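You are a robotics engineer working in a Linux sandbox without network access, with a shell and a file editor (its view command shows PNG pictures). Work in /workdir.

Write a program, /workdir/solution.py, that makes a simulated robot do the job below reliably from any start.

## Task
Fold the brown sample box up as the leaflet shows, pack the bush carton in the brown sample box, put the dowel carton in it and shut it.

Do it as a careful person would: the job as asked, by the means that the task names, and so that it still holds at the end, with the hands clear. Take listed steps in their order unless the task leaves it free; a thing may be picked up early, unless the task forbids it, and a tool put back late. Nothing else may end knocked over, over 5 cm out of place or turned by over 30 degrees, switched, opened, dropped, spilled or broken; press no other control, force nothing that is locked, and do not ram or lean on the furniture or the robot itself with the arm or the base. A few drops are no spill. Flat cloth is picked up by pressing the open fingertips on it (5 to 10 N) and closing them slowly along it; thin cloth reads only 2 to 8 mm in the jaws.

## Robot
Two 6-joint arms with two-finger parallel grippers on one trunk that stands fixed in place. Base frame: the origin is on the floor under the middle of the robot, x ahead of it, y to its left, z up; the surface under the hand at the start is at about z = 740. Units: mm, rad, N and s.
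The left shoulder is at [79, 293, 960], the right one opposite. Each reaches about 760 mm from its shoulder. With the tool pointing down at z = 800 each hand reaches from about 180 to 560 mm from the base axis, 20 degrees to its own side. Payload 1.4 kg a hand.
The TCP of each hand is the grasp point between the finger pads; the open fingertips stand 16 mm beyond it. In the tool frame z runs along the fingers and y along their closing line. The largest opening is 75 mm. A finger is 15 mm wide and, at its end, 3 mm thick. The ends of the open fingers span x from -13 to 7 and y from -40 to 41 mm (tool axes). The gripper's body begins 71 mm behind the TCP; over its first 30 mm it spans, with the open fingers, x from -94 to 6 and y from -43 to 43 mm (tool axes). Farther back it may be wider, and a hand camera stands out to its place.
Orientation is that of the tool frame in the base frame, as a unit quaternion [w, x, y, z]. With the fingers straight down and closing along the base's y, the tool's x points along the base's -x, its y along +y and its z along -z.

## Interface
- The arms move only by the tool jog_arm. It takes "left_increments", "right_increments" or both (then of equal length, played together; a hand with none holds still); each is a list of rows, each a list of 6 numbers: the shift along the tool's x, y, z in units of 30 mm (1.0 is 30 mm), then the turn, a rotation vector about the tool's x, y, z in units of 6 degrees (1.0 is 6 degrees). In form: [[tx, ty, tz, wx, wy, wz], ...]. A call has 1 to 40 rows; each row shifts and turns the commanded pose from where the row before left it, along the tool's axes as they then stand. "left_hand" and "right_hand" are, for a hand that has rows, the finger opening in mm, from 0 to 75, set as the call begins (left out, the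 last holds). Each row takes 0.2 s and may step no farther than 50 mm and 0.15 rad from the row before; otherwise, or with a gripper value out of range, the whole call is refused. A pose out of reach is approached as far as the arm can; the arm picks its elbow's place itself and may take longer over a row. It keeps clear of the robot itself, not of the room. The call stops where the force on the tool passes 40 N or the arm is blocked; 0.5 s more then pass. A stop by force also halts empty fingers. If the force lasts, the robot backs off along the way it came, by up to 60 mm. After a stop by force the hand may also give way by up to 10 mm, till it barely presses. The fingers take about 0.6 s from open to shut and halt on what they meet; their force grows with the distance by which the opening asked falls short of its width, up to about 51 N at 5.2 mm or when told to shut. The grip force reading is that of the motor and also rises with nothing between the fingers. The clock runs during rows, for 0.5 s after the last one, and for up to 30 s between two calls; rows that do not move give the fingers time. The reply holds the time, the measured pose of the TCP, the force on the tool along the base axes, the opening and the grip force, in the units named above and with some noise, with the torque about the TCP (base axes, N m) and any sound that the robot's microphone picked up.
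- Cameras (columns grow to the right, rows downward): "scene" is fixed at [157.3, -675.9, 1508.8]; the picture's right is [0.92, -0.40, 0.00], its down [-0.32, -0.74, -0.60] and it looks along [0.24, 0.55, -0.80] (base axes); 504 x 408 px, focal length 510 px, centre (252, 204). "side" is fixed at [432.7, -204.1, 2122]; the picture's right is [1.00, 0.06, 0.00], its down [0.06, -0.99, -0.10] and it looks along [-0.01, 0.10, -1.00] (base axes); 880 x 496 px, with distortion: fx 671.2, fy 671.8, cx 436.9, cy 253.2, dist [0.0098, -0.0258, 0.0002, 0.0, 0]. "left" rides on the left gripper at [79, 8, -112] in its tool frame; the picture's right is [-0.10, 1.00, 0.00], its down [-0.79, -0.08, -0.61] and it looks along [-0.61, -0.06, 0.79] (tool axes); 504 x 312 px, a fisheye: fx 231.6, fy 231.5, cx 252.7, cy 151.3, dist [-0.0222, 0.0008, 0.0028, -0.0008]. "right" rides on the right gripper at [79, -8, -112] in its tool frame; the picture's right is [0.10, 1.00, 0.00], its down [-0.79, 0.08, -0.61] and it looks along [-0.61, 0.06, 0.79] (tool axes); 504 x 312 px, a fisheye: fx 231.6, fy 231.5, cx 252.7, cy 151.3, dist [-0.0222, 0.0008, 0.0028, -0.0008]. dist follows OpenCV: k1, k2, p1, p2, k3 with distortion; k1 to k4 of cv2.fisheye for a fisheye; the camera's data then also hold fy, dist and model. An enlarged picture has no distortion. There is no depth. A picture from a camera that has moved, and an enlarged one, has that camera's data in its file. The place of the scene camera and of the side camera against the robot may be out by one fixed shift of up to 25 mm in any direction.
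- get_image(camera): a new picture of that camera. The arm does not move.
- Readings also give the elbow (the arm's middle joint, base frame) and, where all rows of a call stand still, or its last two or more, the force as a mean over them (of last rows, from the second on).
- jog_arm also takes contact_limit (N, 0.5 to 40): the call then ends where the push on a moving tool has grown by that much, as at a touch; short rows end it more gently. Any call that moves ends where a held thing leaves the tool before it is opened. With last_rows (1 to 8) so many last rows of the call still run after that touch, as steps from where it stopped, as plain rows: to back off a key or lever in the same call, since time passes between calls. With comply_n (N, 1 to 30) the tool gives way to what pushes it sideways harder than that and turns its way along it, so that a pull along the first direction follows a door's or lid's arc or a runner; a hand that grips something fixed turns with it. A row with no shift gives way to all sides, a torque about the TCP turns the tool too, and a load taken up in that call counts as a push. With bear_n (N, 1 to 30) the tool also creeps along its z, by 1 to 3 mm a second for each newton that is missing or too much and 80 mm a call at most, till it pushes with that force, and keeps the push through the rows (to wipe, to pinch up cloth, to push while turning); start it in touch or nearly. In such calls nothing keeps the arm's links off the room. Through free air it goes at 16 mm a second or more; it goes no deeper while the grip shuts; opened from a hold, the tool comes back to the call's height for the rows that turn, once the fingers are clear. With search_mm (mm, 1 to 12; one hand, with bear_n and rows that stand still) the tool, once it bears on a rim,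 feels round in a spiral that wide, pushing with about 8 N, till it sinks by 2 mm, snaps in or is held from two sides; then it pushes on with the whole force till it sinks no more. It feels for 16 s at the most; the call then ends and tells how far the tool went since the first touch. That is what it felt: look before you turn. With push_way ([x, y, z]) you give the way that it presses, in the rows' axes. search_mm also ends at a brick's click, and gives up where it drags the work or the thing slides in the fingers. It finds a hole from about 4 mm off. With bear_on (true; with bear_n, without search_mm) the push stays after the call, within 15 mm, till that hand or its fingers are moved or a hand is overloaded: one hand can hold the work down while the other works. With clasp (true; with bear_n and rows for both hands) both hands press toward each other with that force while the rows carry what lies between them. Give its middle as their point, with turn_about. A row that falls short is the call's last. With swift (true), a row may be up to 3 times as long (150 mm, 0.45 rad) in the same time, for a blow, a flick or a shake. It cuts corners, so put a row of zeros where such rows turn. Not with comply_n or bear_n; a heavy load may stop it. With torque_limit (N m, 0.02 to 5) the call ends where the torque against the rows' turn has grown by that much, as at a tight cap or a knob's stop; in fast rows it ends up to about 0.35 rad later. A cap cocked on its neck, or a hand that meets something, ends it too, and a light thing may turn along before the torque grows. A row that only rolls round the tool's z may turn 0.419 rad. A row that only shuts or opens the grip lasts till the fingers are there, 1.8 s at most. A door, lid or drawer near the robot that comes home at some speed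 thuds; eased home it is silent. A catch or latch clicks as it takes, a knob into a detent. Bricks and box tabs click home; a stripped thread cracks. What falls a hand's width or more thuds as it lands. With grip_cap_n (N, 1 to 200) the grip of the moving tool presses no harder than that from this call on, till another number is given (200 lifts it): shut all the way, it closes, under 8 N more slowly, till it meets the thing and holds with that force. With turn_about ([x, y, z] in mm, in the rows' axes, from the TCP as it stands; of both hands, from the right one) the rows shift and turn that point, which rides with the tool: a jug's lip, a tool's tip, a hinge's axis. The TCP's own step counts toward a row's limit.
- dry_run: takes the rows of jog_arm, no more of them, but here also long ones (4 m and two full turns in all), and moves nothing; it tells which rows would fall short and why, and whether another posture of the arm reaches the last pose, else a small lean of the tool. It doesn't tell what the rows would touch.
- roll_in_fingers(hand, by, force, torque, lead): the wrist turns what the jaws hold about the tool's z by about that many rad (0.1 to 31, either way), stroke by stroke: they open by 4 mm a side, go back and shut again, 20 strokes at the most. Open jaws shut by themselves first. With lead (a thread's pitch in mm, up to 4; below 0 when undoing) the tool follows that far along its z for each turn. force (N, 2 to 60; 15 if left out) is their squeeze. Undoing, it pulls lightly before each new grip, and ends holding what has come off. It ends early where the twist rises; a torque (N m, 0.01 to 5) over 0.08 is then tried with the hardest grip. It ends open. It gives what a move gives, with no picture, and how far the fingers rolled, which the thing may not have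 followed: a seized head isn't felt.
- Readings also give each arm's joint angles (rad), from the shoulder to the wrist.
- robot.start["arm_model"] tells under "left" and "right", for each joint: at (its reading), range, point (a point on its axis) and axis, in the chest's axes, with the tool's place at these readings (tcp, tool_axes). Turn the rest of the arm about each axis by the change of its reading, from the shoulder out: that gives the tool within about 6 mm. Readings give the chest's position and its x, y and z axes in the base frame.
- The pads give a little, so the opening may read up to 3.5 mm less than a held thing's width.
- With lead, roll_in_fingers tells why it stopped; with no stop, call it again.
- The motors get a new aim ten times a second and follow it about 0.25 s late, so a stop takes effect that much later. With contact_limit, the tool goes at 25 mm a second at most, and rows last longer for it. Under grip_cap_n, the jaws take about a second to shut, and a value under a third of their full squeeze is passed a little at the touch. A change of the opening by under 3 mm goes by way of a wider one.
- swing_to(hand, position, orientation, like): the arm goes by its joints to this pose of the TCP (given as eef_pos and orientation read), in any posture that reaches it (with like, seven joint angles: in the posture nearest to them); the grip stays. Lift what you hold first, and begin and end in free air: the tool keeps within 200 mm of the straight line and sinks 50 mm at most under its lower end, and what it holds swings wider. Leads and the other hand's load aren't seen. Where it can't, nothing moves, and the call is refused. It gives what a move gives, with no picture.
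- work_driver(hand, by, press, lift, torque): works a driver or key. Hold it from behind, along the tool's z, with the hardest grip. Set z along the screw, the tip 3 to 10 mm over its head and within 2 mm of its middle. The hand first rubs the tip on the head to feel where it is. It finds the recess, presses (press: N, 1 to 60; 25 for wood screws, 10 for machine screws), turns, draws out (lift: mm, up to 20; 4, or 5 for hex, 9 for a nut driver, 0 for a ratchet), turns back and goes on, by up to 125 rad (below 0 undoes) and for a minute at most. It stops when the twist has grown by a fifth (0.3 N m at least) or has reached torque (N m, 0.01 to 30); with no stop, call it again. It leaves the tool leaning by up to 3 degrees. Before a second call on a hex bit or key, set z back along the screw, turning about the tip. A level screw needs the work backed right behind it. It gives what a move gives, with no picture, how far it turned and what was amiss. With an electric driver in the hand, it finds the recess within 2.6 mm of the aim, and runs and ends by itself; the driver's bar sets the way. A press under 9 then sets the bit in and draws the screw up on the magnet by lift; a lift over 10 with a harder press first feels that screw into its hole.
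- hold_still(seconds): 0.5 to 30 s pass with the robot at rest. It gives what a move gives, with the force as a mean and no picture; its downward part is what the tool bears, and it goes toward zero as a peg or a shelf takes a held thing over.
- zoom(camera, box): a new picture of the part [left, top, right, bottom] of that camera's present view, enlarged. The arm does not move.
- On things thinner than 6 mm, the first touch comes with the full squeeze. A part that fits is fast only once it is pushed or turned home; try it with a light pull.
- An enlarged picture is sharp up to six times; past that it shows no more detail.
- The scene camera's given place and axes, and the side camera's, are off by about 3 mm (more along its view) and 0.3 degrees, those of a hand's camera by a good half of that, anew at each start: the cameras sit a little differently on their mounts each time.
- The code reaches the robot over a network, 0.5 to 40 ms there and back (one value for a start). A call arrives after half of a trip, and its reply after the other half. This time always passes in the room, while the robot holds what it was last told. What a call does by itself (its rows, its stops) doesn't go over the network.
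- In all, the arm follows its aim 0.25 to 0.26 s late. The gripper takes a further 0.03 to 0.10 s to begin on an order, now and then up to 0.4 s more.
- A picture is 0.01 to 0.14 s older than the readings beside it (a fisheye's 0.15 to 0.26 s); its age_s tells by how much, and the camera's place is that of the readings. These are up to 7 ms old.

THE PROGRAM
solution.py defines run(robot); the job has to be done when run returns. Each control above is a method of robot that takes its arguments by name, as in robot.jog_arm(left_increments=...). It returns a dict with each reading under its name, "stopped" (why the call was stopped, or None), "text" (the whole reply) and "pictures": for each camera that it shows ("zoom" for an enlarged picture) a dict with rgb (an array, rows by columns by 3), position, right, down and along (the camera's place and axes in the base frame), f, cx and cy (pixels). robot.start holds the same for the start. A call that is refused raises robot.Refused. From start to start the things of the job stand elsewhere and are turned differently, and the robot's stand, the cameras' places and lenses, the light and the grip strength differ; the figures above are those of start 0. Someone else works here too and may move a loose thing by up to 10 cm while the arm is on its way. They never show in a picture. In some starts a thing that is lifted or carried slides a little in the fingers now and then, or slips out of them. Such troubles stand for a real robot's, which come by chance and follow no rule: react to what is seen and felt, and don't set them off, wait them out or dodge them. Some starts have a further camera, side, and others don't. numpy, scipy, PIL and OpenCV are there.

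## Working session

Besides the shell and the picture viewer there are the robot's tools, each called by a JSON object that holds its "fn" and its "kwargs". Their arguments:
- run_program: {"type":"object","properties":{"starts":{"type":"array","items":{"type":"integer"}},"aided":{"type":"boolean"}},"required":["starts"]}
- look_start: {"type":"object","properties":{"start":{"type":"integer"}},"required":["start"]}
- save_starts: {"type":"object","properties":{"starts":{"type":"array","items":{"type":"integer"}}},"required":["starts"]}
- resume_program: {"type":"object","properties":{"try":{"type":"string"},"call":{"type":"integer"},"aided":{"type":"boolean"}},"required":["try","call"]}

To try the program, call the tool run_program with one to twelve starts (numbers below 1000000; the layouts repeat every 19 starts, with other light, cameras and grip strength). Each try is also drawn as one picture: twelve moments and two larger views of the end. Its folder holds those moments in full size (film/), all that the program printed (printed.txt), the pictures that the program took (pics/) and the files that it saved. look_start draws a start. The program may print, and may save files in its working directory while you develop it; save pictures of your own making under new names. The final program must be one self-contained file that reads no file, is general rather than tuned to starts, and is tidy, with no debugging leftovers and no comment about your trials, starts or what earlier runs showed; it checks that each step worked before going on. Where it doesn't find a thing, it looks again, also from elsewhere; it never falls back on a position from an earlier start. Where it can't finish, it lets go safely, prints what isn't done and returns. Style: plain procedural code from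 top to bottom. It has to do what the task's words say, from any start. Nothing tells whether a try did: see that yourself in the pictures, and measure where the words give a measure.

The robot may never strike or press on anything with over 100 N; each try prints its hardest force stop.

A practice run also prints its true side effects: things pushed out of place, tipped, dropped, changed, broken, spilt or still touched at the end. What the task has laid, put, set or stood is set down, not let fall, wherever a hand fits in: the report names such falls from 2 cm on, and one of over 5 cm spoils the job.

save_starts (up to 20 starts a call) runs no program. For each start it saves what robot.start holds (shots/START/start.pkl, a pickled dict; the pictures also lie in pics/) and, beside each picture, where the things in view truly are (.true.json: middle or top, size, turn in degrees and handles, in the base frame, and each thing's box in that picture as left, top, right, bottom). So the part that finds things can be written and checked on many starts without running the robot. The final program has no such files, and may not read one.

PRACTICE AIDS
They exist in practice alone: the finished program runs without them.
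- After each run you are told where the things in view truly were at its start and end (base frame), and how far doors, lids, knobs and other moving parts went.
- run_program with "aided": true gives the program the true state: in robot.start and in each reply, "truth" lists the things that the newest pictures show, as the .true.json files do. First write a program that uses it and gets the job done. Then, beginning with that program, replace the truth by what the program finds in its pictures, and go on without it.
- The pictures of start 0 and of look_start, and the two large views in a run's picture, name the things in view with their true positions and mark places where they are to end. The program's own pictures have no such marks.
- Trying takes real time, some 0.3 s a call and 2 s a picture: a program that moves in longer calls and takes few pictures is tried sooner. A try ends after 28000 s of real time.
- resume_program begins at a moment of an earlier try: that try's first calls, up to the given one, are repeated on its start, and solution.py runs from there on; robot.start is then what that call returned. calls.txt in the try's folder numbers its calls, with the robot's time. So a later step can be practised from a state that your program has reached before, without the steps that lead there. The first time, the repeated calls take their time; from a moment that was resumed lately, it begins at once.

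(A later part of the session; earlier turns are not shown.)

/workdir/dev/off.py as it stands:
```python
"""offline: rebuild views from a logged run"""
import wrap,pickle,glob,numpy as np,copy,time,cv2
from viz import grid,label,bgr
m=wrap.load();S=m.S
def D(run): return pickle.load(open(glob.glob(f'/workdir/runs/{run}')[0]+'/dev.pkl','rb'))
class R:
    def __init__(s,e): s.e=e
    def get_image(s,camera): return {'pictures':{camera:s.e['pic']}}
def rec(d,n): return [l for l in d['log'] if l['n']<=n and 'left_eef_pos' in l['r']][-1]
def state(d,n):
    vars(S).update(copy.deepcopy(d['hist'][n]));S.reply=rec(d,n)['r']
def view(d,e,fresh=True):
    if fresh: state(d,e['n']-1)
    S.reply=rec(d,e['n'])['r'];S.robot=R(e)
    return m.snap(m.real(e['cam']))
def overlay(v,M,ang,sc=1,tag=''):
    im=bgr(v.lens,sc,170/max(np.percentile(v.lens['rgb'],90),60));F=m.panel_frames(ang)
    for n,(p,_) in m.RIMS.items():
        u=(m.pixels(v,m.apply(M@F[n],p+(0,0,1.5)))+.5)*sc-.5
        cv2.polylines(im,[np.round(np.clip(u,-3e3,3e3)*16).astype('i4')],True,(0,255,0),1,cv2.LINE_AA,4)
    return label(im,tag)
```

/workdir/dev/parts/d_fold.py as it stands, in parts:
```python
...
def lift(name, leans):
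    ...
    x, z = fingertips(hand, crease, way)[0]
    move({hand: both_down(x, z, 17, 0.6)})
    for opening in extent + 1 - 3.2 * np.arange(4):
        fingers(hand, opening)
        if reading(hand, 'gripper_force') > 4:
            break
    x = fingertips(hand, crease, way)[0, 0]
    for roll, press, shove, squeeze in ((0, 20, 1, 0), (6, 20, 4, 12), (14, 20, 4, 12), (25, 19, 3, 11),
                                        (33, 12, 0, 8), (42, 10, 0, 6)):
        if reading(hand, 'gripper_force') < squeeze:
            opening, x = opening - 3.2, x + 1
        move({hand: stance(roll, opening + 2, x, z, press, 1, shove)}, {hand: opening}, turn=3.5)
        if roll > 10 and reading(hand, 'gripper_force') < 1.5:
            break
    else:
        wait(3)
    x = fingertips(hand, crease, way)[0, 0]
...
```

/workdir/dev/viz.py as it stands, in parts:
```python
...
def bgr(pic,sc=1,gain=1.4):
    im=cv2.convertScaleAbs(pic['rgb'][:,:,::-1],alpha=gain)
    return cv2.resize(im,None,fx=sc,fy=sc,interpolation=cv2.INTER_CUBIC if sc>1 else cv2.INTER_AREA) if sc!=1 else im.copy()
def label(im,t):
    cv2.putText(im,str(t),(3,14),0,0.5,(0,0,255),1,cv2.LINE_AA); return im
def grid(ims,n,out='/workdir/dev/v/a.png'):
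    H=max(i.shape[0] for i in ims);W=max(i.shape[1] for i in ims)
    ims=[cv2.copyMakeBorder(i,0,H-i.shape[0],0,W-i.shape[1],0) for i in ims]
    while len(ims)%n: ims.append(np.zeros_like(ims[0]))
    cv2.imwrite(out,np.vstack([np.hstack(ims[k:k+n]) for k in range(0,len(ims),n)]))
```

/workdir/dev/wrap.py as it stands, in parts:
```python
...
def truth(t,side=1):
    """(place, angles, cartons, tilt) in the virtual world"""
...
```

{"fn": "run_program", "kwargs": {"starts": [3,4,8,6], "aided": true}}

```text
start 3: the program ran to its end; ended at 405 s after 279 calls; force stops 1, the hardest at 40 N; side effects: none; picture: runs/069_start3/film.png
truly, at the start (base frame, mm): brown sample box middle [352.0, -135.0, 741.0], turned 167.0 degrees; bush carton middle [612.0, 173.0, 748.0], turned -75.0 degrees; brown sample box inside top [351.0, -136.0, 743.0], turned 167.0 degrees; dowel carton middle [439.0, 100.0, 748.0], turned -34.0 degrees; brown sample box right side middle [235.0, -109.0, 741.0], turned to -0.0 degrees (shut 90.0, open 0.0); brown sample box back wall middle [329.0, -237.0, 741.0], turned to -0.0 degrees (shut 90.0, open 0.0); brown sample box front wall middle [374.0, -33.0, 741.0], turned to -0.0 degrees (shut 90.0, open 0.0); brown sample box right back ear middle [213.0, -209.0, 741.0], turned to 0.0 degrees (shut 90.0, open 0.0); brown sample box right front ear middle [258.0, -9.0, 741.0], turned to -0.0 degrees (shut 90.0, open 0.0); brown sample box wall top middle [381.0, -3.0, 741.0], turned to -0.0 degrees (shut 90.0, open 0.0); brown sample box left side middle [468.0, -161.0, 741.0], turned to -0.0 degrees (shut 90.0, open 0.0); brown sample box inner wall middle [388.0, 27.0, 741.0], turned to -0.0 degrees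 (shut 90.0, open 0.0); brown sample box left back ear middle [445.0, -261.0, 741.0], turned to 0.0 degrees (shut 90.0, open 0.0); brown sample box left front ear middle [490.0, -61.0, 741.0], turned to -0.0 degrees (shut 90.0, open 0.0); brown sample box lid middle [307.0, -333.0, 741.0], turned to 0.0 degrees (shut 90.0, open 0.0); brown sample box right lid wing middle [201.0, -313.0, 741.0], turned to 0.0 degrees (shut 90.0, open 0.0)
truly, at the end (base frame, mm): brown sample box middle [389.0, -20.0, 741.0], turned 178.0 degrees; bush carton middle [420.0, 251.0, 748.0], turned 0.0 degrees; brown sample box inside top [389.0, -22.0, 743.0], turned 178.0 degrees; dowel carton middle [311.0, 251.0, 748.0], turned 0.0 degrees; brown sample box right back ear middle [268.0, -118.0, 751.0], turned to 0.2 degrees (shut 90.0, open 0.0); brown sample box right side middle [272.0, -16.0, 751.0], turned to 19.2 degrees (shut 90.0, open 0.0); brown sample box back wall middle [386.0, -124.0, 741.0], turned to -0.0 degrees (shut 90.0, open 0.0); brown sample box right lid wing middle [275.0, -223.0, 749.0], turned to 21.2 degrees (shut 90.0, open 0.0); brown sample box right front ear middle [276.0, 87.0, 751.0], turned to 0.2 degrees (shut 90.0, open 0.0); brown sample box lid middle [382.0, -223.0, 741.0], turned to 0.0 degrees (shut 90.0, open 0.0); brown sample box front wall middle [393.0, 84.0, 742.0], turned to 0.4 degrees (shut 90.0, open 0.0); brown sample box wall top middle [394.0, 115.0, 742.0], turned to 0.2 degrees (shut 90.0, open 0.0); brown sample box left back ear middle [502.0, -127.0, 753.0], turned to 0.2 degrees (shut 90.0, open 0.0); brown sample box left side middle [506.0, -25.0, 753.0], turned to 25.6 degrees (shut 90.0, open 0.0); brown sample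 box inner wall middle [396.0, 144.0, 751.0], turned to 19.7 degrees (shut 90.0, open 0.0); brown sample box lid flap middle [378.0, -317.0, 748.0], turned to 15.2 degrees (shut 90.0, open 0.0)
truly, parts that move: brown sample box right side turns from 90 (shut) to 0 (open) degrees: -0 at the start, -0 to 40 on the way, 19.2 at the end; brown sample box back wall turns from 90 (shut) to 0 (open) degrees: -0 at the start, -0.2 to 0.3 on the way, -0 at the end; brown sample box front wall turns from 90 (shut) to 0 (open) degrees: -0 at the start, -0.5 to 0.4 on the way, 0.4 at the end; brown sample box right back ear turns from 90 (shut) to 0 (open) degrees: 0 at the start, 0 to 0.2 on the way, 0.2 at the end; brown sample box right front ear turns from 90 (shut) to 0 (open) degrees: -0 at the start, -0 to 0.3 on the way, 0.2 at the end; brown sample box wall top turns from 90 (shut) to 0 (open) degrees: -0 at the start, -1 to 11 on the way, 0.2 at the end; brown sample box left side turns from 90 (shut) to 0 (open) degrees: -0 at the start, -0 to 52.1 on the way, 25.6 at the end; brown sample box inner wall turns from 90 (shut) to 0 (open) degrees: -0 at the start, -0 to 43.2 on the way, 19.7 at the end
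== find_blank True call 12 t9 [ 352 -135  167]
== park_cartons True call 38 t50 [ 352 -135  167]
== lay_out_blank True call 68 t92 [344 -36 181]
  [134] ['attempt', 'lift'] stopped in row 2 (left hand): the force on the tool passed its limit at 40 N (the readings are from after the stop); the commanded pose is now the measured one
lift: stopped in row 2 (left hand): the force on the tool passed its limit at 40 N (the readings are from after the stop); the commanded pose is now the measured one
  [215] ['attempt', 'lift'] stopped in row 3 (right hand): the held thing left the tool; the commanded pose is now the measured one
== lifts None call 279 t405 [389 -20 178]
wall 266 near side:19 far side:26 near front ear:0 near back ear:0 far back ear:0 front:0 top:0 inner:20 back:-0 lid:0 near wing:21 flap:15

start 4: the program ran to its end; ended at 377 s after 255 calls; force stops 0; side effects: none; picture: runs/069_start4/film.png
truly, at the start (base frame, mm): brown sample box middle [424.0, -219.0, 741.0], turned -177.0 degrees; bush carton middle [618.0, 111.0, 748.0], turned 9.0 degrees; brown sample box inside top [424.0, -221.0, 743.0], turned -177.0 degrees; dowel carton middle [452.0, 284.0, 748.0], turned -49.0 degrees; brown sample box front wall middle [419.0, -115.0, 741.0], turned to -0.0 degrees (shut 90.0, open 0.0); brown sample box right side middle [305.0, -225.0, 741.0], turned to -0.0 degrees (shut 90.0, open 0.0); brown sample box right front ear middle [301.0, -122.0, 741.0], turned to -0.0 degrees (shut 90.0, open 0.0); brown sample box wall top middle [418.0, -84.0, 741.0], turned to -0.0 degrees (shut 90.0, open 0.0); brown sample box inner wall middle [417.0, -54.0, 741.0], turned to -0.0 degrees (shut 90.0, open 0.0); brown sample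 box back wall middle [429.0, -324.0, 741.0], turned to -0.0 degrees (shut 90.0, open 0.0); brown sample box right back ear middle [310.0, -327.0, 741.0], turned to 0.0 degrees (shut 90.0, open 0.0); brown sample box left side middle [543.0, -214.0, 741.0], turned to -0.0 degrees (shut 90.0, open 0.0); brown sample box left front ear middle [538.0, -112.0, 741.0], turned to -0.0 degrees (shut 90.0, open 0.0); brown sample box left back ear middle [548.0, -317.0, 741.0], turned to 0.0 degrees (shut 90.0, open 0.0); brown sample box lid middle [433.0, -423.0, 741.0], turned to 0.0 degrees (shut 90.0, open 0.0); brown sample box right lid wing middle [325.0, -431.0, 741.0], turned to 0.0 degrees (shut 90.0, open 0.0)
truly, at the end (base frame, mm): brown sample box middle [392.0, -22.0, 741.0], turned 177.0 degrees; bush carton middle [309.0, 246.0, 748.0], turned -1.0 degrees; brown sample box inside top [392.0, -24.0, 743.0], turned 177.0 degrees; dowel carton middle [452.0, 284.0, 748.0], turned -49.0 degrees; brown sample box right side middle [274.0, -17.0, 750.0], turned to 16.9 degrees (shut 90.0, open 0.0); brown sample box right back ear middle [270.0, -119.0, 750.0], turned to 0.2 degrees (shut 90.0, open 0.0); brown sample box right front ear middle [279.0, 86.0, 750.0], turned to 0.3 degrees (shut 90.0, open 0.0); brown sample box back wall middle [387.0, -126.0, 741.0], turned to 0.0 degrees (shut 90.0, open 0.0); brown sample box right lid wing middle [276.0, -224.0, 749.0], turned to 21.1 degrees (shut 90.0, open 0.0); brown sample box front wall middle [397.0, 82.0, 742.0], turned to 0.3 degrees (shut 90.0, open 0.0); brown sample box lid middle [383.0, -225.0, 741.0], turned to -0.0 degrees (shut 90.0, open 0.0); brown sample box wall top middle [399.0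, 113.0, 742.0], turned to 0.2 degrees (shut 90.0, open 0.0); brown sample box inner wall middle [400.0, 142.0, 750.0], turned to 17.6 degrees (shut 90.0, open 0.0); brown sample box left side middle [508.0, -28.0, 754.0], turned to 26.5 degrees (shut 90.0, open 0.0); brown sample box left back ear middle [503.0, -130.0, 754.0], turned to 0.1 degrees (shut 90.0, open 0.0); brown sample box left front ear middle [513.0, 75.0, 754.0], turned to 0.1 degrees (shut 90.0, open 0.0)
truly, parts that move: brown sample box front wall turns from 90 (shut) to 0 (open) degrees: -0 at the start, -0.2 to 0.5 on the way, 0.3 at the end; brown sample box right side turns from 90 (shut) to 0 (open) degrees: -0 at the start, -0 to 42.8 on the way, 16.9 at the end; brown sample box right front ear turns from 90 (shut) to 0 (open) degrees: -0 at the start, -0 to 0.3 on the way, 0.3 at the end; brown sample box wall top turns from 90 (shut) to 0 (open) degrees: -0 at the start, -0.8 to 6.4 on the way, 0.2 at the end; brown sample box inner wall turns from 90 (shut) to 0 (open) degrees: -0 at the start, -0.1 to 39.8 on the way, 17.6 at the end; brown sample box back wall turns from 90 (shut) to 0 (open) degrees: -0 at the start, -0.3 to 0.2 on the way, 0 at the end; brown sample box right back ear turns from 90 (shut) to 0 (open) degrees: 0 at the start, 0 to 0.2 on the way, 0.2 at the end; brown sample box left side turns from 90 (shut) to 0 (open) degrees: -0 at the start, -0 to 53.7 on the way, 26.5 at the end
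== find_blank True call 12 t8 [ 424 -219  183]
== park_cartons True call 29 t34 [ 424 -219  183]
== lay_out_blank True call 68 t90 [341 -45 180]
== lifts None call 255 t377 [392 -22 177]
wall 254 near side:17 far side:26 near front ear:0 far front ear:0 near back ear:0 far back ear:0 front:0 top:0 inner:18 back:0 lid:-0 near wing:21

start 8: the program ran to its end; ended at 302 s after 218 calls; force stops 0; side effects: none; picture: runs/069_start8/film.png
truly, at the start (base frame, mm): brown sample box middle [356.0, -63.0, 741.0], turned -163.0 degrees; bush carton middle [461.0, 337.0, 748.0], turned 80.0 degrees; brown sample box inside top [356.0, -65.0, 743.0], turned -163.0 degrees; dowel carton middle [468.0, 195.0, 748.0], turned -1.0 degrees; brown sample box inner wall middle [308.0, 95.0, 741.0], turned to -0.0 degrees (shut 90.0, open 0.0); brown sample box right side middle [242.0, -98.0, 741.0], turned to -0.0 degrees (shut 90.0, open 0.0); brown sample box right front ear middle [212.0, 1.0, 741.0], turned to -0.0 degrees (shut 90.0, open 0.0); brown sample box wall top middle [317.0, 66.0, 741.0], turned to -0.0 degrees (shut 90.0, open 0.0); brown sample box front wall middle [326.0, 36.0, 741.0], turned to -0.0 degrees (shut 90.0, open 0.0); brown sample box left front ear middle [440.0, 69.0, 741.0], turned to -0.0 degrees (shut 90.0, open 0.0); brown sample box right back ear middle [271.0, -196.0, 741.0], turned to 0.0 degrees (shut 90.0, open 0.0); brown sample box back wall middle [386.0, -163.0, 741.0], turned to -0.0 degrees (shut 90.0, open 0.0); brown sample box left side middle [470.0, -29.0, 741.0], turned to -0.0 degrees (shut 90.0, open 0.0); brown sample box right lid wing middle [311.0, -292.0, 741.0], turned to 0.0 degrees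 (shut 90.0, open 0.0); brown sample box left back ear middle [499.0, -128.0, 741.0], turned to 0.0 degrees (shut 90.0, open 0.0); brown sample box lid middle [414.0, -258.0, 741.0], turned to 0.0 degrees (shut 90.0, open 0.0)
truly, at the end (base frame, mm): brown sample box middle [386.0, -19.0, 741.0], turned 179.0 degrees; bush carton middle [461.0, 337.0, 748.0], turned 80.0 degrees; brown sample box inside top [386.0, -20.0, 743.0], turned 179.0 degrees; dowel carton middle [308.0, 252.0, 748.0], turned 1.0 degrees; brown sample box right side middle [270.0, -17.0, 754.0], turned to 26.6 degrees (shut 90.0, open 0.0); brown sample box right back ear middle [269.0, -120.0, 754.0], turned to 0.2 degrees (shut 90.0, open 0.0); brown sample box right front ear middle [271.0, 85.0, 754.0], turned to 0.1 degrees (shut 90.0, open 0.0); brown sample box back wall middle [385.0, -123.0, 742.0], turned to 0.1 degrees (shut 90.0, open 0.0); brown sample box right lid wing middle [278.0, -224.0, 752.0], turned to 28.3 degrees (shut 90.0, open 0.0); brown sample box front wall middle [387.0, 86.0, 742.0], turned to 0.2 degrees (shut 90.0, open 0.0); brown sample box lid middle [384.0, -222.0, 742.0], turned to -0.2 degrees (shut 90.0, open 0.0); brown sample box wall top middle [388.0, 116.0, 742.0], turned to 0.2 degrees (shut 90.0, open 0.0); brown sample box inner wall middle [388.0, 146.0, 749.0], turned to 15.9 degrees (shut 90.0, open 0.0); brown sample box left side middle [503.0, -20.0, 751.0], turned to 20.2 degrees (shut 90.0, open 0.0); brown sample box left back ear middle [502.0, -123.0, 751.0], turned to 0.2 degrees (shut 90.0, open 0.0); brown sample box left front ear middle [505.0, 83.0, 751.0], turned to 0.0 degrees (shut 90.0, open 0.0)
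truly, parts that move: brown sample box inner wall turns from 90 (shut) to 0 (open) degrees: -0 at the start, -0 to 37.1 on the way, 15.9 at the end; brown sample box right side turns from 90 (shut) to 0 (open) degrees: -0 at the start, -0 to 53.8 on the way, 26.6 at the end; brown sample box right front ear turns from 90 (shut) to 0 (open) degrees: -0 at the start, -0 to 0.1 on the way, 0.1 at the end; brown sample box wall top turns from 90 (shut) to 0 (open) degrees: -0 at the start, -1 to 6.7 on the way, 0.2 at the end; brown sample box front wall turns from 90 (shut) to 0 (open) degrees: -0 at the start, -0.4 to 0.5 on the way, 0.2 at the end; brown sample box left front ear turns from 90 (shut) to 0 (open) degrees: -0 at the start, -0 to 0.1 on the way, 0 at the end; brown sample box right back ear turns from 90 (shut) to 0 (open) degrees: 0 at the start, 0 to 0.2 on the way, 0.2 at the end; brown sample box back wall turns from 90 (shut) to 0 (open) degrees: -0 at the start, -0.6 to 0.2 on the way, 0.1 at the end
== find_blank True call 12 t8 [356 -63 197]
== park_cartons True call 21 t21 [356 -63 197]
== lay_out_blank True call 51 t57 [338 -37 185]
== lifts None call 218 t302 [386 -19 179]
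wall 211 near side:27 far side:20 near front ear:0 far front ear:0 near back ear:0 far back ear:0 front:0 top:0 inner:16 back:0 lid:-0 near wing:28

start 6: the program ran to its end; ended at 298 s after 203 calls; force stops 0; side effects: none; picture: runs/069_start6/film.png
truly, at the start (base frame, mm): brown sample box middle [452.0, -60.0, 741.0], turned 153.0 degrees; bush carton middle [542.0, 210.0, 748.0], turned 35.0 degrees; brown sample box inside top [452.0, -61.0, 743.0], turned 153.0 degrees; dowel carton middle [517.0, 302.0, 748.0], turned -172.0 degrees; brown sample box lid flap middle [315.0, -324.0, 741.0], turned to 0.0 degrees (shut 90.0, open 0.0); brown sample box lid middle [359.0, -240.0, 741.0], turned to 0.0 degrees (shut 90.0, open 0.0); brown sample box left lid wing middle [453.0, -293.0, 741.0], turned to 0.0 degrees (shut 90.0, open 0.0); brown sample box right lid wing middle [261.0, -193.0, 741.0], turned to 0.0 degrees (shut 90.0, open 0.0); brown sample box back wall middle [404.0, -152.0, 741.0], turned to -0.0 degrees (shut 90.0, open 0.0); brown sample box left back ear middle [511.0, -205.0, 741.0], turned to 0.0 degrees (shut 90.0, open 0.0); brown sample box right back ear middle [299.0, -96.0, 741.0], turned to 0.0 degrees (shut 90.0, open 0.0)
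truly, at the end (base frame, mm): brown sample box middle [390.0, -25.0, 741.0], turned 177.0 degrees; bush carton middle [415.0, 249.0, 748.0], turned 0.0 degrees; brown sample box inside top [390.0, -27.0, 743.0], turned 177.0 degrees; dowel carton middle [310.0, 250.0, 748.0], turned -179.0 degrees; brown sample box right side middle [272.0, -19.0, 751.0], turned to 19.9 degrees (shut 90.0, open 0.0); brown sample box right back ear middle [267.0, -121.0, 751.0], turned to 0.3 degrees (shut 90.0, open 0.0); brown sample box right front ear middle [278.0, 84.0, 751.0], turned to 0.3 degrees (shut 90.0, open 0.0); brown sample box back wall middle [384.0, -129.0, 741.0], turned to -0.0 degrees (shut 90.0, open 0.0); brown sample box right lid wing middle [271.0, -225.0, 746.0], turned to 11.4 degrees (shut 90.0, open 0.0); brown sample box front wall middle [396.0, 79.0, 742.0], turned to 0.3 degrees (shut 90.0, open 0.0); brown sample box lid middle [378.0, -228.0, 741.0], turned to 0.0 degrees (shut 90.0, open 0.0); brown sample box wall top middle [397.0, 110.0, 742.0], turned to 0.1 degrees (shut 90.0, open 0.0); brown sample box inner wall middle [399.0, 139.0, 750.0], turned to 15.9 degrees (shut 90.0, open 0.0); brown sample box left side middle [507.0, -32.0, 751.0], turned to 20.0 degrees (shut 90.0, open 0.0); brown sample box left back ear middle [501.0, -134.0, 751.0], turned to 0.1 degrees (shut 90.0, open 0.0); brown sample box lid flap middle [373.0, -321.0, 749.0], turned to 20.1 degrees (shut 90.0, open 0.0)
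truly, parts that move: brown sample box lid flap turns from 90 (shut) to 0 (open) degrees: 0 at the start, 0 to 43.2 on the way, 20.1 at the end; brown sample box lid turns from 90 (shut) to 0 (open) degrees: 0 at the start, -0.2 to 0.5 on the way, 0 at the end; brown sample box left lid wing turns from 90 (shut) to 0 (open) degrees: 0 at the start, 0 to 45.5 on the way, 17.8 at the end; brown sample box right lid wing turns from 90 (shut) to 0 (open) degrees: 0 at the start, 0 to 37 on the way, 11.4 at the end; brown sample box back wall turns from 90 (shut) to 0 (open) degrees: -0 at the start, -0.6 to 0.2 on the way, -0 at the end; brown sample box left back ear turns from 90 (shut) to 0 (open) degrees: 0 at the start, 0 to 0.2 on the way, 0.1 at the end; brown sample box right back ear turns from 90 (shut) to 0 (open) degrees: 0 at the start, 0 to 0.3 on the way, 0.3 at the end; brown sample box right front ear turns from 90 (shut) to 0 (open) degrees: -0 at the start, -0 to 0.3 on the way, 0.3 at the end
== find_blank True call 12 t9 [452 -60 152]
== park_cartons True call 30 t37 [452 -60 152]
== lay_out_blank True call 69 t95 [354 -40 175]
== lifts None call 203 t298 [390 -25 177]
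wall 209 near side:20 far side:20 near front ear:0 near back ear:0 far back ear:0 front:0 top:0 inner:16 back:-0 lid:0 near wing:11 flap:20
```

```bash
cd /workdir/dev; python lt.py 069 | cut -c1-240 | head -50
```

```text
69_start3 72 far si lean1 a0 BAD 26 x2 dz2.5 w56.7 G0|x4 dz2.2 w53.5 G5|[r-1 d2.6 x3 w54 G5]|[r4 d3.3 x1 w51 G7]|[r12 d3.4 x-1 w50 G22]|[r23 d3.5 x-2 w50 G22]
69_start3 87 far si lean1 a8 OK  52 x2 dz2.5 w55.9 G2|x3 dz2.2 w53.8 G6|[r-1 d10.4 x2 w54 G5]|[r4 d11.3 x-1 w52 G16]|[r12 d11.6 x-3 w52 G13]|[r23 d11.8 x-3 w51 G11]
69_start3 107 far wi lean0 a0 OK  45 x1 dz2.3 w49.1 G4|x2 dz2.2 w47.0 G11|[r-0 d3.2 x1 w47 G10]|[r5 d3.9 x-1 w43 G7]|[r13 d4.2 x-3 w43 G22]|[r23 d4.2 x-3 w43 G22]
69_start3 127 inner lean1 a0 BAD 7 x1 dz2.3 w56.5 G9|[r-1 d2.0 x-0 w56 G8]
69_start3 139 inner lean0 a0 BAD 25 x0 dz2.2 w56.1 G7|[r-1 d2.2 x-1 w56 G6]|[r5 d2.2 x-2 w54 G14]|[r12 d-1.0 x-3 w54 G12]|[r23 d-4.2 x-4 w54 G9]
69_start3 154 inner lean1 a6 OK  43 x1 dz2.3 w55.2 G6|[r-1 d8.3 x-1 w55 G7]|[r5 d8.6 x-0 w53 G9]|[r13 d8.4 x1 w50 G13]|[r24 d5.6 x-0 w50 G12]
69_start3 180 flap lean-0 a0 OK  34 x1 dz1.8 w48.9 G9|x-1 dz0.9 w48.9 G9|[r4 d3.3 x-1 w47 G10]|[r12 d3.2 x-0 w44 G13]|[r23 d3.4 x-2 w44 G12]
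69_start3 207 near w lean2 a0 BAD 9 x4 dz2.4 w48.3 G2|x4 dz2.3 w46.6 G7|[r-1 d2.9 x4 w47 G7]|[r5 d3.6 x4 w43 G17]|[r9 d-8.6 x12 w42 G0]|[r13 d-13.3 x10 w41 G0]
69_start3 221 near w lean1 a0 OK  45 x1 dz2.4 w48.9 G6|x0 dz1.0 w48.7 G6|[r5 d3.6 x-0 w47 G10]|[r13 d3.5 x2 w44 G20]|[r24 d3.7 x1 w44 G12]
69_start3 240 near s lean1 a0 BAD 14 x1 dz2.0 w57.3 G10|x-1 dz1.2 w57.3 G9|[r4 d2.7 x-1 w55 G10]|[r12 d2.2 x1 w51 G6]|[r23 d-23.2 x1 w45 G0]
69_start3 253 near s lean1 a0 BAD 26 x1 dz2.2 w56.9 G7|x-1 dz1.3 w56.7 G6|[r4 d2.7 x-1 w55 G11]|[r13 d2.4 x0 w51 G10]|[r23 d2.5 x1 w49 G16]
69_start3 267 near s lean0 a6 OK  40 x1 dz2.2 w56.3 G5|x-0 dz1.4 w56.3 G5|[r4 d8.3 x0 w53 G7]|[r12 d8.6 x1 w51 G13]|[r23 d8.8 x-0 w51 G11]
69_start4 72 far si lean0 a0 BAD 26 x2 dz2.2 w56.5 G1|x3 dz2.1 w54.9 G8|x2 dz1.1 w54.8 G8|[r4 d2.6 x0 w52 G13]|[r12 d2.9 x-2 w52 G12]|[r23 d3.0 x-2 w52 G11]
69_start4 106 far wi lean-0 a0 OK  44 x1 dz2.2 w49.6 G9|[r0 d3.3 x0 w50 G8]|[r5 d3.9 x-3 w45 G5]|[r12 d4.0 x-3 w44 G14]|[r23 d4.1 x-4 w44 G14]
69_start4 125 inner lean0 a0 BAD 12 x-0 dz2.2 w56.5 G11|x-1 dz1.5 w56.4 G11|[r4 d2.3 x-3 w56 G27]|[r12 d-0.1 x-4 w56 G24]|[r23 d-21.3 x-4 w51 G0]
69_start4 138 inner lean1 a2 OK  40 x0 dz2.3 w56.0 G7|x-1 dz1.6 w55.9 G6|[r4 d4.1 x-1 w54 G10]|[r12 d3.1 x-1 w50 G9]|[r23 d2.8 x0 w48 G17]
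69_start4 166 flap lean-0 a0 OK  43 x1 dz1.6 w49.1 G10|x-0 dz1.0 w49.1 G9|[r4 d3.1 x-1 w46 G12]|[r12 d3.1 x-0 w44 G16]|[r23 d3.2 x-2 w44 G15]
69_start4 194 near w lean-1 a0 BAD 17 x1 dz2.6 w49.6 G6|[r-1 d3.4 x0 w50 G6]|[r5 d4.2 x1 w47 G12]|[r12 d4.7 x-0 w46 G10]|[r24 d-23.1 x-1 w40 G0]
69_start4 207 near w lean0 a1 OK  45 x-0 dz2.5 w49.2 G8|[r-1 d4.3 x-1 w49 G7]|[r5 d4.9 x-1 w47 G9]|[r13 d4.7 x-0 w44 G9]|[r24 d5.0 x-1 w43 G29]
69_start4 226 near s lean-14 a0 BAD 1 x1 dz2.2 w56.9 G3|x3 dz2.0 w54.2 G8|[r-1 d2.1 x2 w54 G7]|[r5 d-4.9 x1 w50 G0]|[r12 d-11.8 x-0 w46 G0]
69_start4 239 near s lean-14 a0 OK  43 x3 dz2.2 w57.0 G2|x5 dz2.1 w53.9 G5|x4 dz1.5 w53.9 G5|[r4 d2.7 x3 w52 G15]|[r11 d3.0 x2 w52 G14]|[r23 d3.2 x1 w52 G12]
69_start6 73 far si lean1 a0 OK  44 x1 dz2.3 w56.1 G3|x2 dz2.1 w54.8 G11|[r-1 d2.5 x1 w55 G10]|[r4 d3.3 x-2 w52 G12]|[r12 d3.5 x-4 w52 G12]|[r22 d3.5 x-4 w52 G11]
69_start6 93 far wi lean1 a0 OK  46 x2 dz2.3 w48.9 G2|x4 dz2.1 w46.6 G10|[r-1 d3.0 x3 w47 G10]|[r4 d4.6 x0 w43 G8]|[r12 d4.9 x-1 w43 G22]|[r23 d5.0 x-2 w43 G22]
69_start6 113 inner lean1 a-0 OK  37 x0 dz2.4 w56.3 G8|x-1 dz1.2 w56.1 G8|[r4 d2.7 x-0 w53 G10]|[r12 d1.9 x-0 w49 G7]|[r23 d0.7 x-2 w49 G22]
69_start6 141 flap lean-0 a0 OK  43 x4 dz1.9 w47.2 G1|x5 dz1.9 w45.8 G9|x3 dz1.3 w45.8 G8|[r4 d3.1 x1 w45 G20]|[r12 d3.4 x0 w45 G17]|[r22 d3.5 x-0 w44 G13]
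69_start6 170 near w lean15 a0 OK  37 x-0 dz2.2 w50.2 G8|[r-1 d2.6 x-1 w50 G9]|[r5 d3.4 x0 w48 G14]|[r13 d4.1 x-1 w47 G12]|[r24 d5.2 x-1 w47 G10]
69_start6 188 near s lean1 a0 OK  43 x1 dz2.3 w57.5 G10|x-1 dz1.1 w57.5 G10|[r4 d2.8 x-0 w55 G7]|[r12 d2.8 x0 w52 G11]|[r23 d2.9 x-1 w51 G11]
69_start8 55 far si lean-0 a0 OK  44 x2 dz2.5 w56.5 G1|x4 dz2.3 w53.6 G5|[r-1 d3.0 x3 w54 G5]|[r5 d3.5 x1 w53 G13]|[r12 d3.8 x-1 w53 G12]|[r23 d3.9 x-1 w52 G13]
69_start8 75 far wi lean-1 a0 OK  45 x2 dz2.3 w48.6 G1|x3 dz2.2 w46.4 G10|[r-0 d3.1 x2 w46 G10]|[r4 d4.0 x-2 w44 G15]|[r12 d4.1 x-2 w44 G13]|[r23 d4.3 x-3 w44 G13]
69_start8 95 inner lean1 a-0 OK  37 x2 dz2.4 w55.4 G3|x4 dz2.2 w53.5 G10|x2 dz1.4 w53.5 G10|[r4 d2.6 x3 w50 G9]|[r12 d1.3 x2 w49 G24]|[r23 d0.1 x1 w49 G16]
69_start8 124 flap lean-1 a0 OK  44 x0 dz2.1 w49.7 G10|x-1 dz1.0 w49.7 G10|[r5 d3.7 x-1 w47 G12]|[r13 d3.8 x-0 w44 G15]|[r24 d3.7 x-0 w44 G12]
69_start8 152 near w lean-0 a0 OK  37 x0 dz2.3 w49.9 G11|[r-0 d3.0 x-0 w50 G10]|[r6 d3.9 x0 w47 G13]|[r13 d4.3 x-1 w47 G12]|[r24 d5.2 x-1 w46 G8]
69_start8 186 near s lean-14 a0 OK  36 x1 dz2.4 w56.9 G5|x-0 dz1.2 w56.9 G4|[r4 d2.9 x-1 w55 G13]|[r12 d3.5 x-2 w55 G11]|[r23 d4.4 x-2 w54 G9]
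```

```bash
cd /workdir/dev
sed -i 's/(33, 12, 0, 8), (42, 10, 0, 6)):/(33, 14, 2, 9), (42, 11, 1, 6)):/' parts/d_fold.py
grep -n "==\|look" ../runs/066_start6/printed.txt | tail -22 | cut -c1-170; python tr.py 066_start6 708 756 | cut -c1-200
```

```text
70:576 t985 look r  [383 -16 177]  d[ 0.9  3.2 -0. ] nbear 93/87 
71:579 t988 look r  [380 -18 177]  d[-2.6  1.2  0.6] nbear 93/87 top 69/80 flap 0/1 
72:591 t1005 look r  [379 -19 177]  d[-2.9  1.5  0.3] nbear 93/87 top 68/80 flap 14/16 
73:604 t1026 look r  [378 -21 177]  d[-3.3  1.7  0.3] nbear 93/87 top 68/80 flap 28/32 
75:619 t1048 look r  [379 -20 177]  d[-1.3  0.3  0.1] nbear 93/87 top 67/80 flap 38/40 
78:634 t1068 look r  [377 -23 177]  d[-1.3 -0.6  0.1] nbear 93/87 top 66/80 flap 42/44 
84:653 t1094 look r  [372 -26 176]  d[-1.5 -0.3  0. ] nbear 93/87 top 66/80 flap 57/58 
85:== crease_lid True call 653 t1094 [373 -26 176]
86:656 t1098 look l  [372 -27 176]  d[-0.6 -0.4 -0.1] nbear 93/87 top 66/80 back 0/nan nwing 106/92 
87:671 t1132 look l  [375 -22 176]  d[ 0.4  0.4 -0.2] nbear 93/88 top 66/78 back 38/nan nwing 99/92 
88:== raise_back True call 671 t1132 [374 -23 177]
90:679 t1144 look l False [375 -22 176]  d[ 0.3  0.4 -0.3] nbear 93/88 top 66/78 
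91:682 t1150 look r  [374 -19 177]  d[-0.8  3.2  0.1] nbear 93/88 top 66/78 nwing 99/92 
93:== pack_bush True call 689 t1162 [374 -23 177]
95:697 t1176 look l False [374 -19 177]  d[-0.9  3.2  0.1] nbear 93/88 top 66/78 nwing 99/92 
96:700 t1183 look r  [374 -20 177]  d[-0.1  2.9  0.2] nbear 93/88 top 66/78 nwing 99/92 
98:== pack_dowel True call 707 t1195 [374 -23 177]
99:710 t1201 look l False [374 -20 177]  d[-0.1  2.8  0.2] nbear 93/88 top 66/78 back 37/nan lid 0/0 nwing 99/92 
100:713 t1207 look r  [375 -19 177]  d[0.2 4.  0.1] nbear 93/88 top 65/78 back 36/38 lid 1/0 nwing 99/92 
101:723 t1232 look l  [371 -21 176]  d[-3.5 -0.1 -0.4] top 65/76 lid 52/54 nwing 99/92 flap 52/53 
102:733 t1244 look l  [373 -16 177]  d[-2.2  4.3  0.4] top 65/76 lid 60/63 nwing 99/92 flap 43/90 
103:748 t1271 look l  [373 -21 176]  d[-2.   1.  -0.3] top 65/76 back 85/84 lid 61/63 nwing 99/92 flap 90/37 
708 travel r [ 73 404 174][ 77 329 174] w75 G0 F2  [374 -23 177]  
709 travel l [  0 -74 134][  -1 -146  115] w75 G0 F1    
711 travel l [ 109 -305  173][ 113 -380  173] w75 G0 F4    
712 travel r [ 22  79 195][ 74  25 195] w75 G0 F2    
714 travel r [ -1 304 130] w0 G40 F4 back:29 lid:-2 flap:53   
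715 travel l [  1 -51  93][  2 -95  93] w45 G0 F3    
716 pinch_front l [ -1 -50  34][ -1 -95  34] w45 G0 F5    
717 fingers l [ -1 -67  32][ -1 -76  32] w9 G35 F2  [375 -21 177]  
718 swing_lid r [ -1  60 167] w0 G40 F8 back:90 lid:9   
719 swing_lid l [  0 -48  35][  0 -78  35] w30 G0 F8    
720 swing_lid l [ -1 -58  76][ -1 -77  53] w30 G0 F3    
721 swing_lid r [  0  -3 120] w0 G40 F7 top:76 inne:103 lid:52   
722 tuck_lid l [  1 -99 189][   1 -140  170] w45 G0 F2 r [ -2   6 110] w0 G40 F3 nbear:90 lid:54   
724 tuck_lid l [  1 -30 169][  1 -70 150] w45 G0 F7    
725 tuck_lid l [  0 -30 145][  0 -70 126] w45 G0 F3 flap:60   
726 tuck_lid r [  1  71 146] w0 G40 F7    
727 travel r [ 0 98 92] w0 G40 F6    
728 tuck_lid r [-1 84 17] w0 G40 F2    
729 tuck_lid r [ 2 80 -1] w0 G40 F16    
730 fold_flap l [ -1 -30 142][ -1 -70 123] w45 G0 F4 flap:72   
731 fold_flap l [  0 -23 134][ -1 -64 114] w45 G0 F3 back:84 lid:62 flap:80   
732 fold_flap l [  0 -20 128][  0 -61 108] w45 G0 F3 flap:90   
734 fold_flap l [  0 -11 121][  0 -52 102] w45 G1 F2 lid:65 flap:94   
735 fold_flap l [  0 -12 118][  0 -52  98] w45 G0 F3    
736 fold_flap l [  0 -14 108][  0 -55  89] w45 G1 F7 lid:70   
737 fold_flap l [ -1 -16 103][ -1 -57  84] w45 G0 F6 back:85 lid:71 flap:92 [375 -22 177]  
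738 fold_flap l [  0 -20  95][  0 -61  76] w45 G1 F2 lid:74 flap:88   
739 fold_flap l [ -1 -21  95][ -1 -61  75] w45 G1 F5    
740 tuck_lid l [ -2 -25  93][ -2 -70  86] w45 G2 F17    
741 tuck_lid l [ -1 -22  92][ -1 -67  92] w45 G0 F21    
742 tuck_lid back:90 lid:87 flap:16   
743 lift_off r [ 4 85 65] w0 G40 F2    
744 tuck_lid l [ -1 -34  67][ -1 -79  69] w45 G0 F2 lid:85 flap:34   
745 tuck_lid l [  0 -36 128][  0 -81 132] w45 G0 F10 back:84 lid:66   
746 travel r [ 72 367 174] w0 G40 F3    
747 travel l [ -1 -71 134][  -1 -143  115] w75 G0 F1 lid:63 flap:37   
749 travel r [  2 302 127] w0 G40 F2    
750 travel l [  0 -57  93][   0 -101   94] w45 G0 F4 lid:68 flap:78 [374 -40 177]  
751 pinch_front l [ -2 -55  34][ -2 -99  35] w45 G0 F2 back:87 lid:81 flap:69 [375 -58 177]  
752 fingers l [ -2 -76  33] w0 G11 F1 back:84 lid:67 flap:55   
```

```bash
cd /workdir/dev; cat sh.py viz.py | head -50; python - <<'E'
from off import *
d=D('066_start6')
ims=[]
for e in d['pics']:
    if e['n']>=656 and e['n'] in (656,679,710,713,723,733,748):
        v=view(d,e);state(d,e['n']) if e['n'] in d['hist'] else None
        p,a,c,_=wrap.truth(rec(d,e['n'])['r'].get('truth'))
        ims.append(label(bgr(v.lens,1,170/max(np.percentile(v.lens['rgb'],90),60)),str(e['n'])))
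cv2.imwrite('v/a.png',grid(ims,3))
E
```

```text
import sys,glob,pickle,cv2,numpy as np
from viz import grid,label,bgr
def D(run): return pickle.load(open(glob.glob(f'/workdir/runs/{run}')[0]+'/dev.pkl','rb'))
def img(e,sc=1): return label(bgr(e['pic'],sc,170/max(np.percentile(e['pic']['rgb'],90),60)),f"{e['n']} {e['cam']} {e['stack'][-3:-1]}")
if __name__=='__main__':
    L=[]
    for r in sys.argv[1].split(','): L+=eval('D(r)["pics"]['+(sys.argv[4] if len(sys.argv)>4 else ':')+']')
    grid([img(e,float(sys.argv[3])) for e in L],int(sys.argv[2]))
import numpy as np,cv2,pickle
from geo import *
def draw_box(im,pic,C,B,ang={},col=(0,255,0),sc=1):
    F=panel_frames(ang)
    for n,(_,_,_,poly) in PANELS.items():
        P=np.array([(x,y,3.) for x,y in poly+poly[:1]])
        P=np.concatenate([np.linspace(a,b,8) for a,b in zip(P[:-1],P[1:])])
        u=(pixels(pic,apply(inv(C)@B@F[n],P))+0.5)*sc-0.5
        cv2.polylines(im,[np.round(np.clip(u,-5e3,5e3)*16).astype(np.int32)],False,col,1,cv2.LINE_AA,4)
def bgr(pic,sc=1,gain=1.4):
    im=cv2.convertScaleAbs(pic['rgb'][:,:,::-1],alpha=gain)
    return cv2.resize(im,None,fx=sc,fy=sc,interpolation=cv2.INTER_CUBIC if sc>1 else cv2.INTER_AREA) if sc!=1 else im.copy()
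def label(im,t):
    cv2.putText(im,str(t),(3,14),0,0.5,(0,0,255),1,cv2.LINE_AA); return im
def grid(ims,n,out='/workdir/dev/v/a.png'):
    H=max(i.shape[0] for i in ims);W=max(i.shape[1] for i in ims)
    ims=[cv2.copyMakeBorder(i,0,H-i.shape[0],0,W-i.shape[1],0) for i in ims]
    while len(ims)%n: ims.append(np.zeros_like(ims[0]))
    cv2.imwrite(out,np.vstack([np.hstack(ims[k:k+n]) for k in range(0,len(ims),n)]))Traceback (most recent call last):
  File "<stdin>", line 9, in <module>
cv2.error: OpenCV(4.12.0) /io/opencv/modules/imgcodecs/src/loadsave.cpp:1146: error: (-215:Assertion failed) !_img.empty() in function 'imwrite'
```

View /workdir/dev/v/a.png

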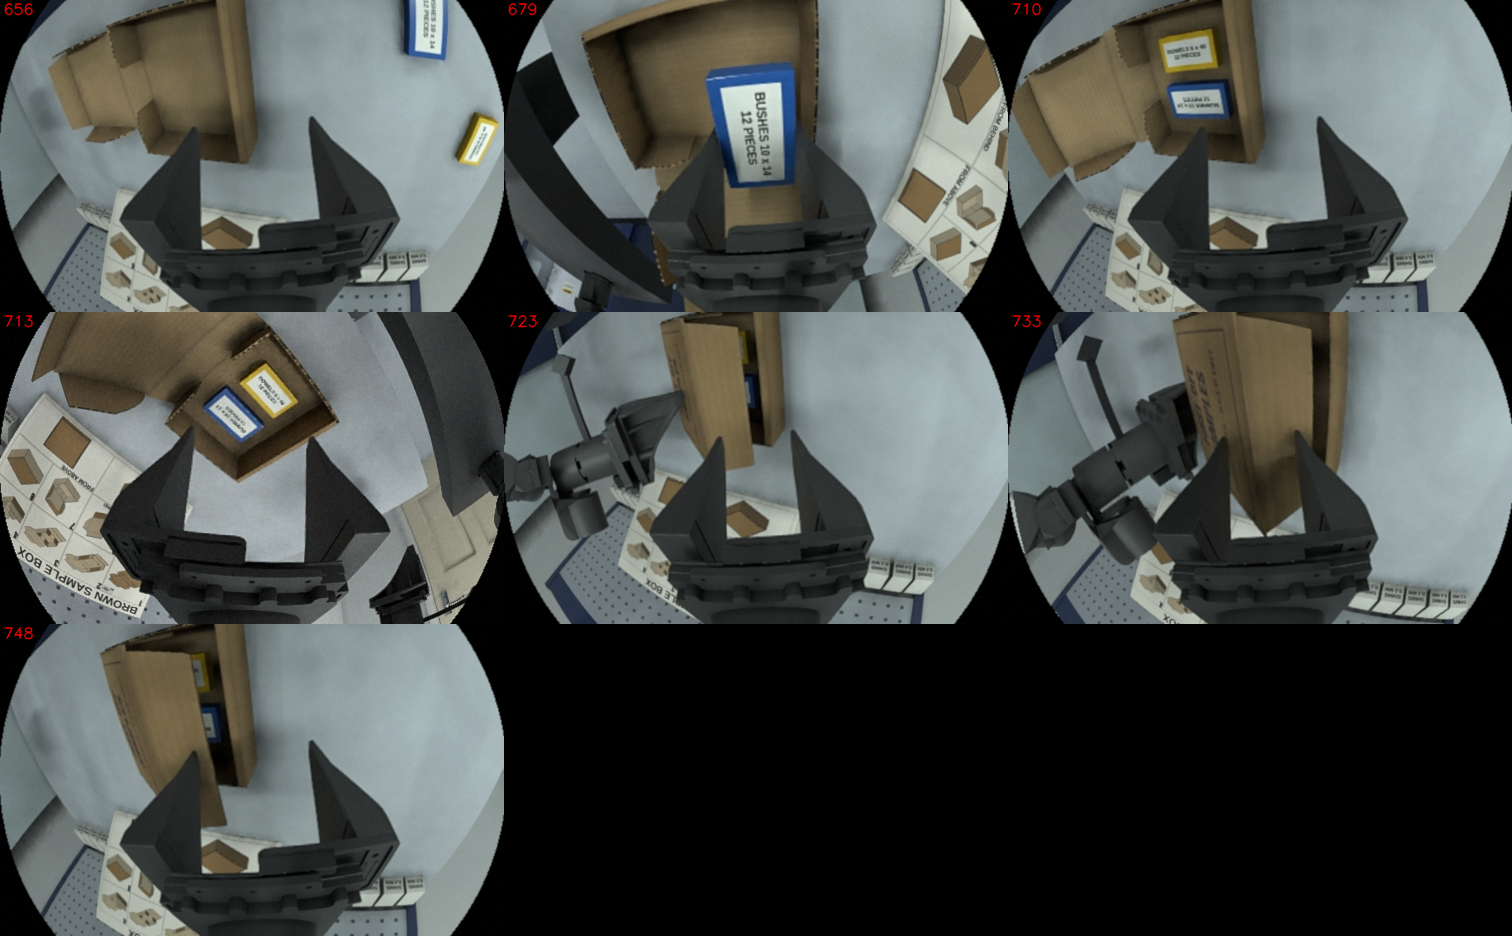

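```bash
cd /workdir/dev; python - <<'E'
from off import *
d=D('066_start6');last=None
for l in d['log']:
    p,a,c,t=wrap.truth(l['r'].get('truth'))
    if 'top' in a and a['top']>50:
        v=(a['top'],a.get('inner'),a.get('front'))
        if last is None or abs(v[0]-last[0])>=0.4:
            print(l['n'],[f for f in l['stack'] if f not in('move','play','wait','attempt')][-2:],v,l['r'].get('left_width'),l['r'].get('left_gripper_force'),'click'*l['r']['text'].count('click'));last=v
print([e for e in d['log'][-1]['r']['truth'] if 'top' in e['name'] or 'inner' in e['name']])
E
```

```text
382 ['fold_front', 'roll_front'] (56.7, 122.5, 90.5) 8.4 37.7 
383 ['fold_front', 'roll_front'] (57.6, 121.7, 90.5) 8.4 37.6 
384 ['fold_front', 'roll_front'] (58.7, 120.8, 90.5) 8.4 38.1 
385 ['fold_front', 'roll_front'] (62.5, 117.2, 90.4) 8.6 40.5 
386 ['fold_front', 'roll_front'] (60.2, 119.3, 90.4) 8.6 40.4 
387 ['fold_front', 'roll_front'] (68.8, 111.2, 90.5) 9.9 16.6 
389 ['fold_front', 'roll_front'] (71.3, 108.8, 90.3) 9.2 12.9 
390 ['fold_front', 'roll_front'] (79.8, 99.4, 89.6) 16.2 0.1 clickclick
392 ['fold_front', 'roll_front'] (80.7, 98.5, 89.6) 60.1 0.0 
541 ['raise_panel', 'bend'] (80.3, 98.8, None) 75.0 0.1 
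661 ['raise_back', 'push_back_up'] (79.4, 100.9, 89.7) 8.8 34.4 
667 ['push_back_up', 'fingers'] (78.0, 101.1, 89.6) 44.7 0.1 
719 ['shut_box', 'swing_lid'] (76.7, 102.4, 89.6) 29.8 0.1 
721 ['shut_box', 'swing_lid'] (76.0, 103.0, 89.7) 29.8 0.2 
751 ['swing_lid', 'pinch_front'] (74.8, 104.2, 89.7) 44.7 0.2 
[{'name': 'brown sample box wall top', 'centre': [378.0, 15.0, 797.0], 'moves': 'turns', 'axis': [1.0, -0.04, 0.0], 'pivot': [378.0, 18.0, 797.0], 'now': 74.7, 'shut_open': [90.0, 0.0]}, {'name': 'brown sample box inner wall', 'centre': [378.0, 11.0, 771.0], 'handles': [[378.0, 11.0, 752.0]], 'moves': 'turns', 'axis': [1.0, -0.04, 0.0], 'pivot': [378.0, 12.0, 798.0], 'now': 104.2, 'shut_open': [90.0, 0.0]}]
```

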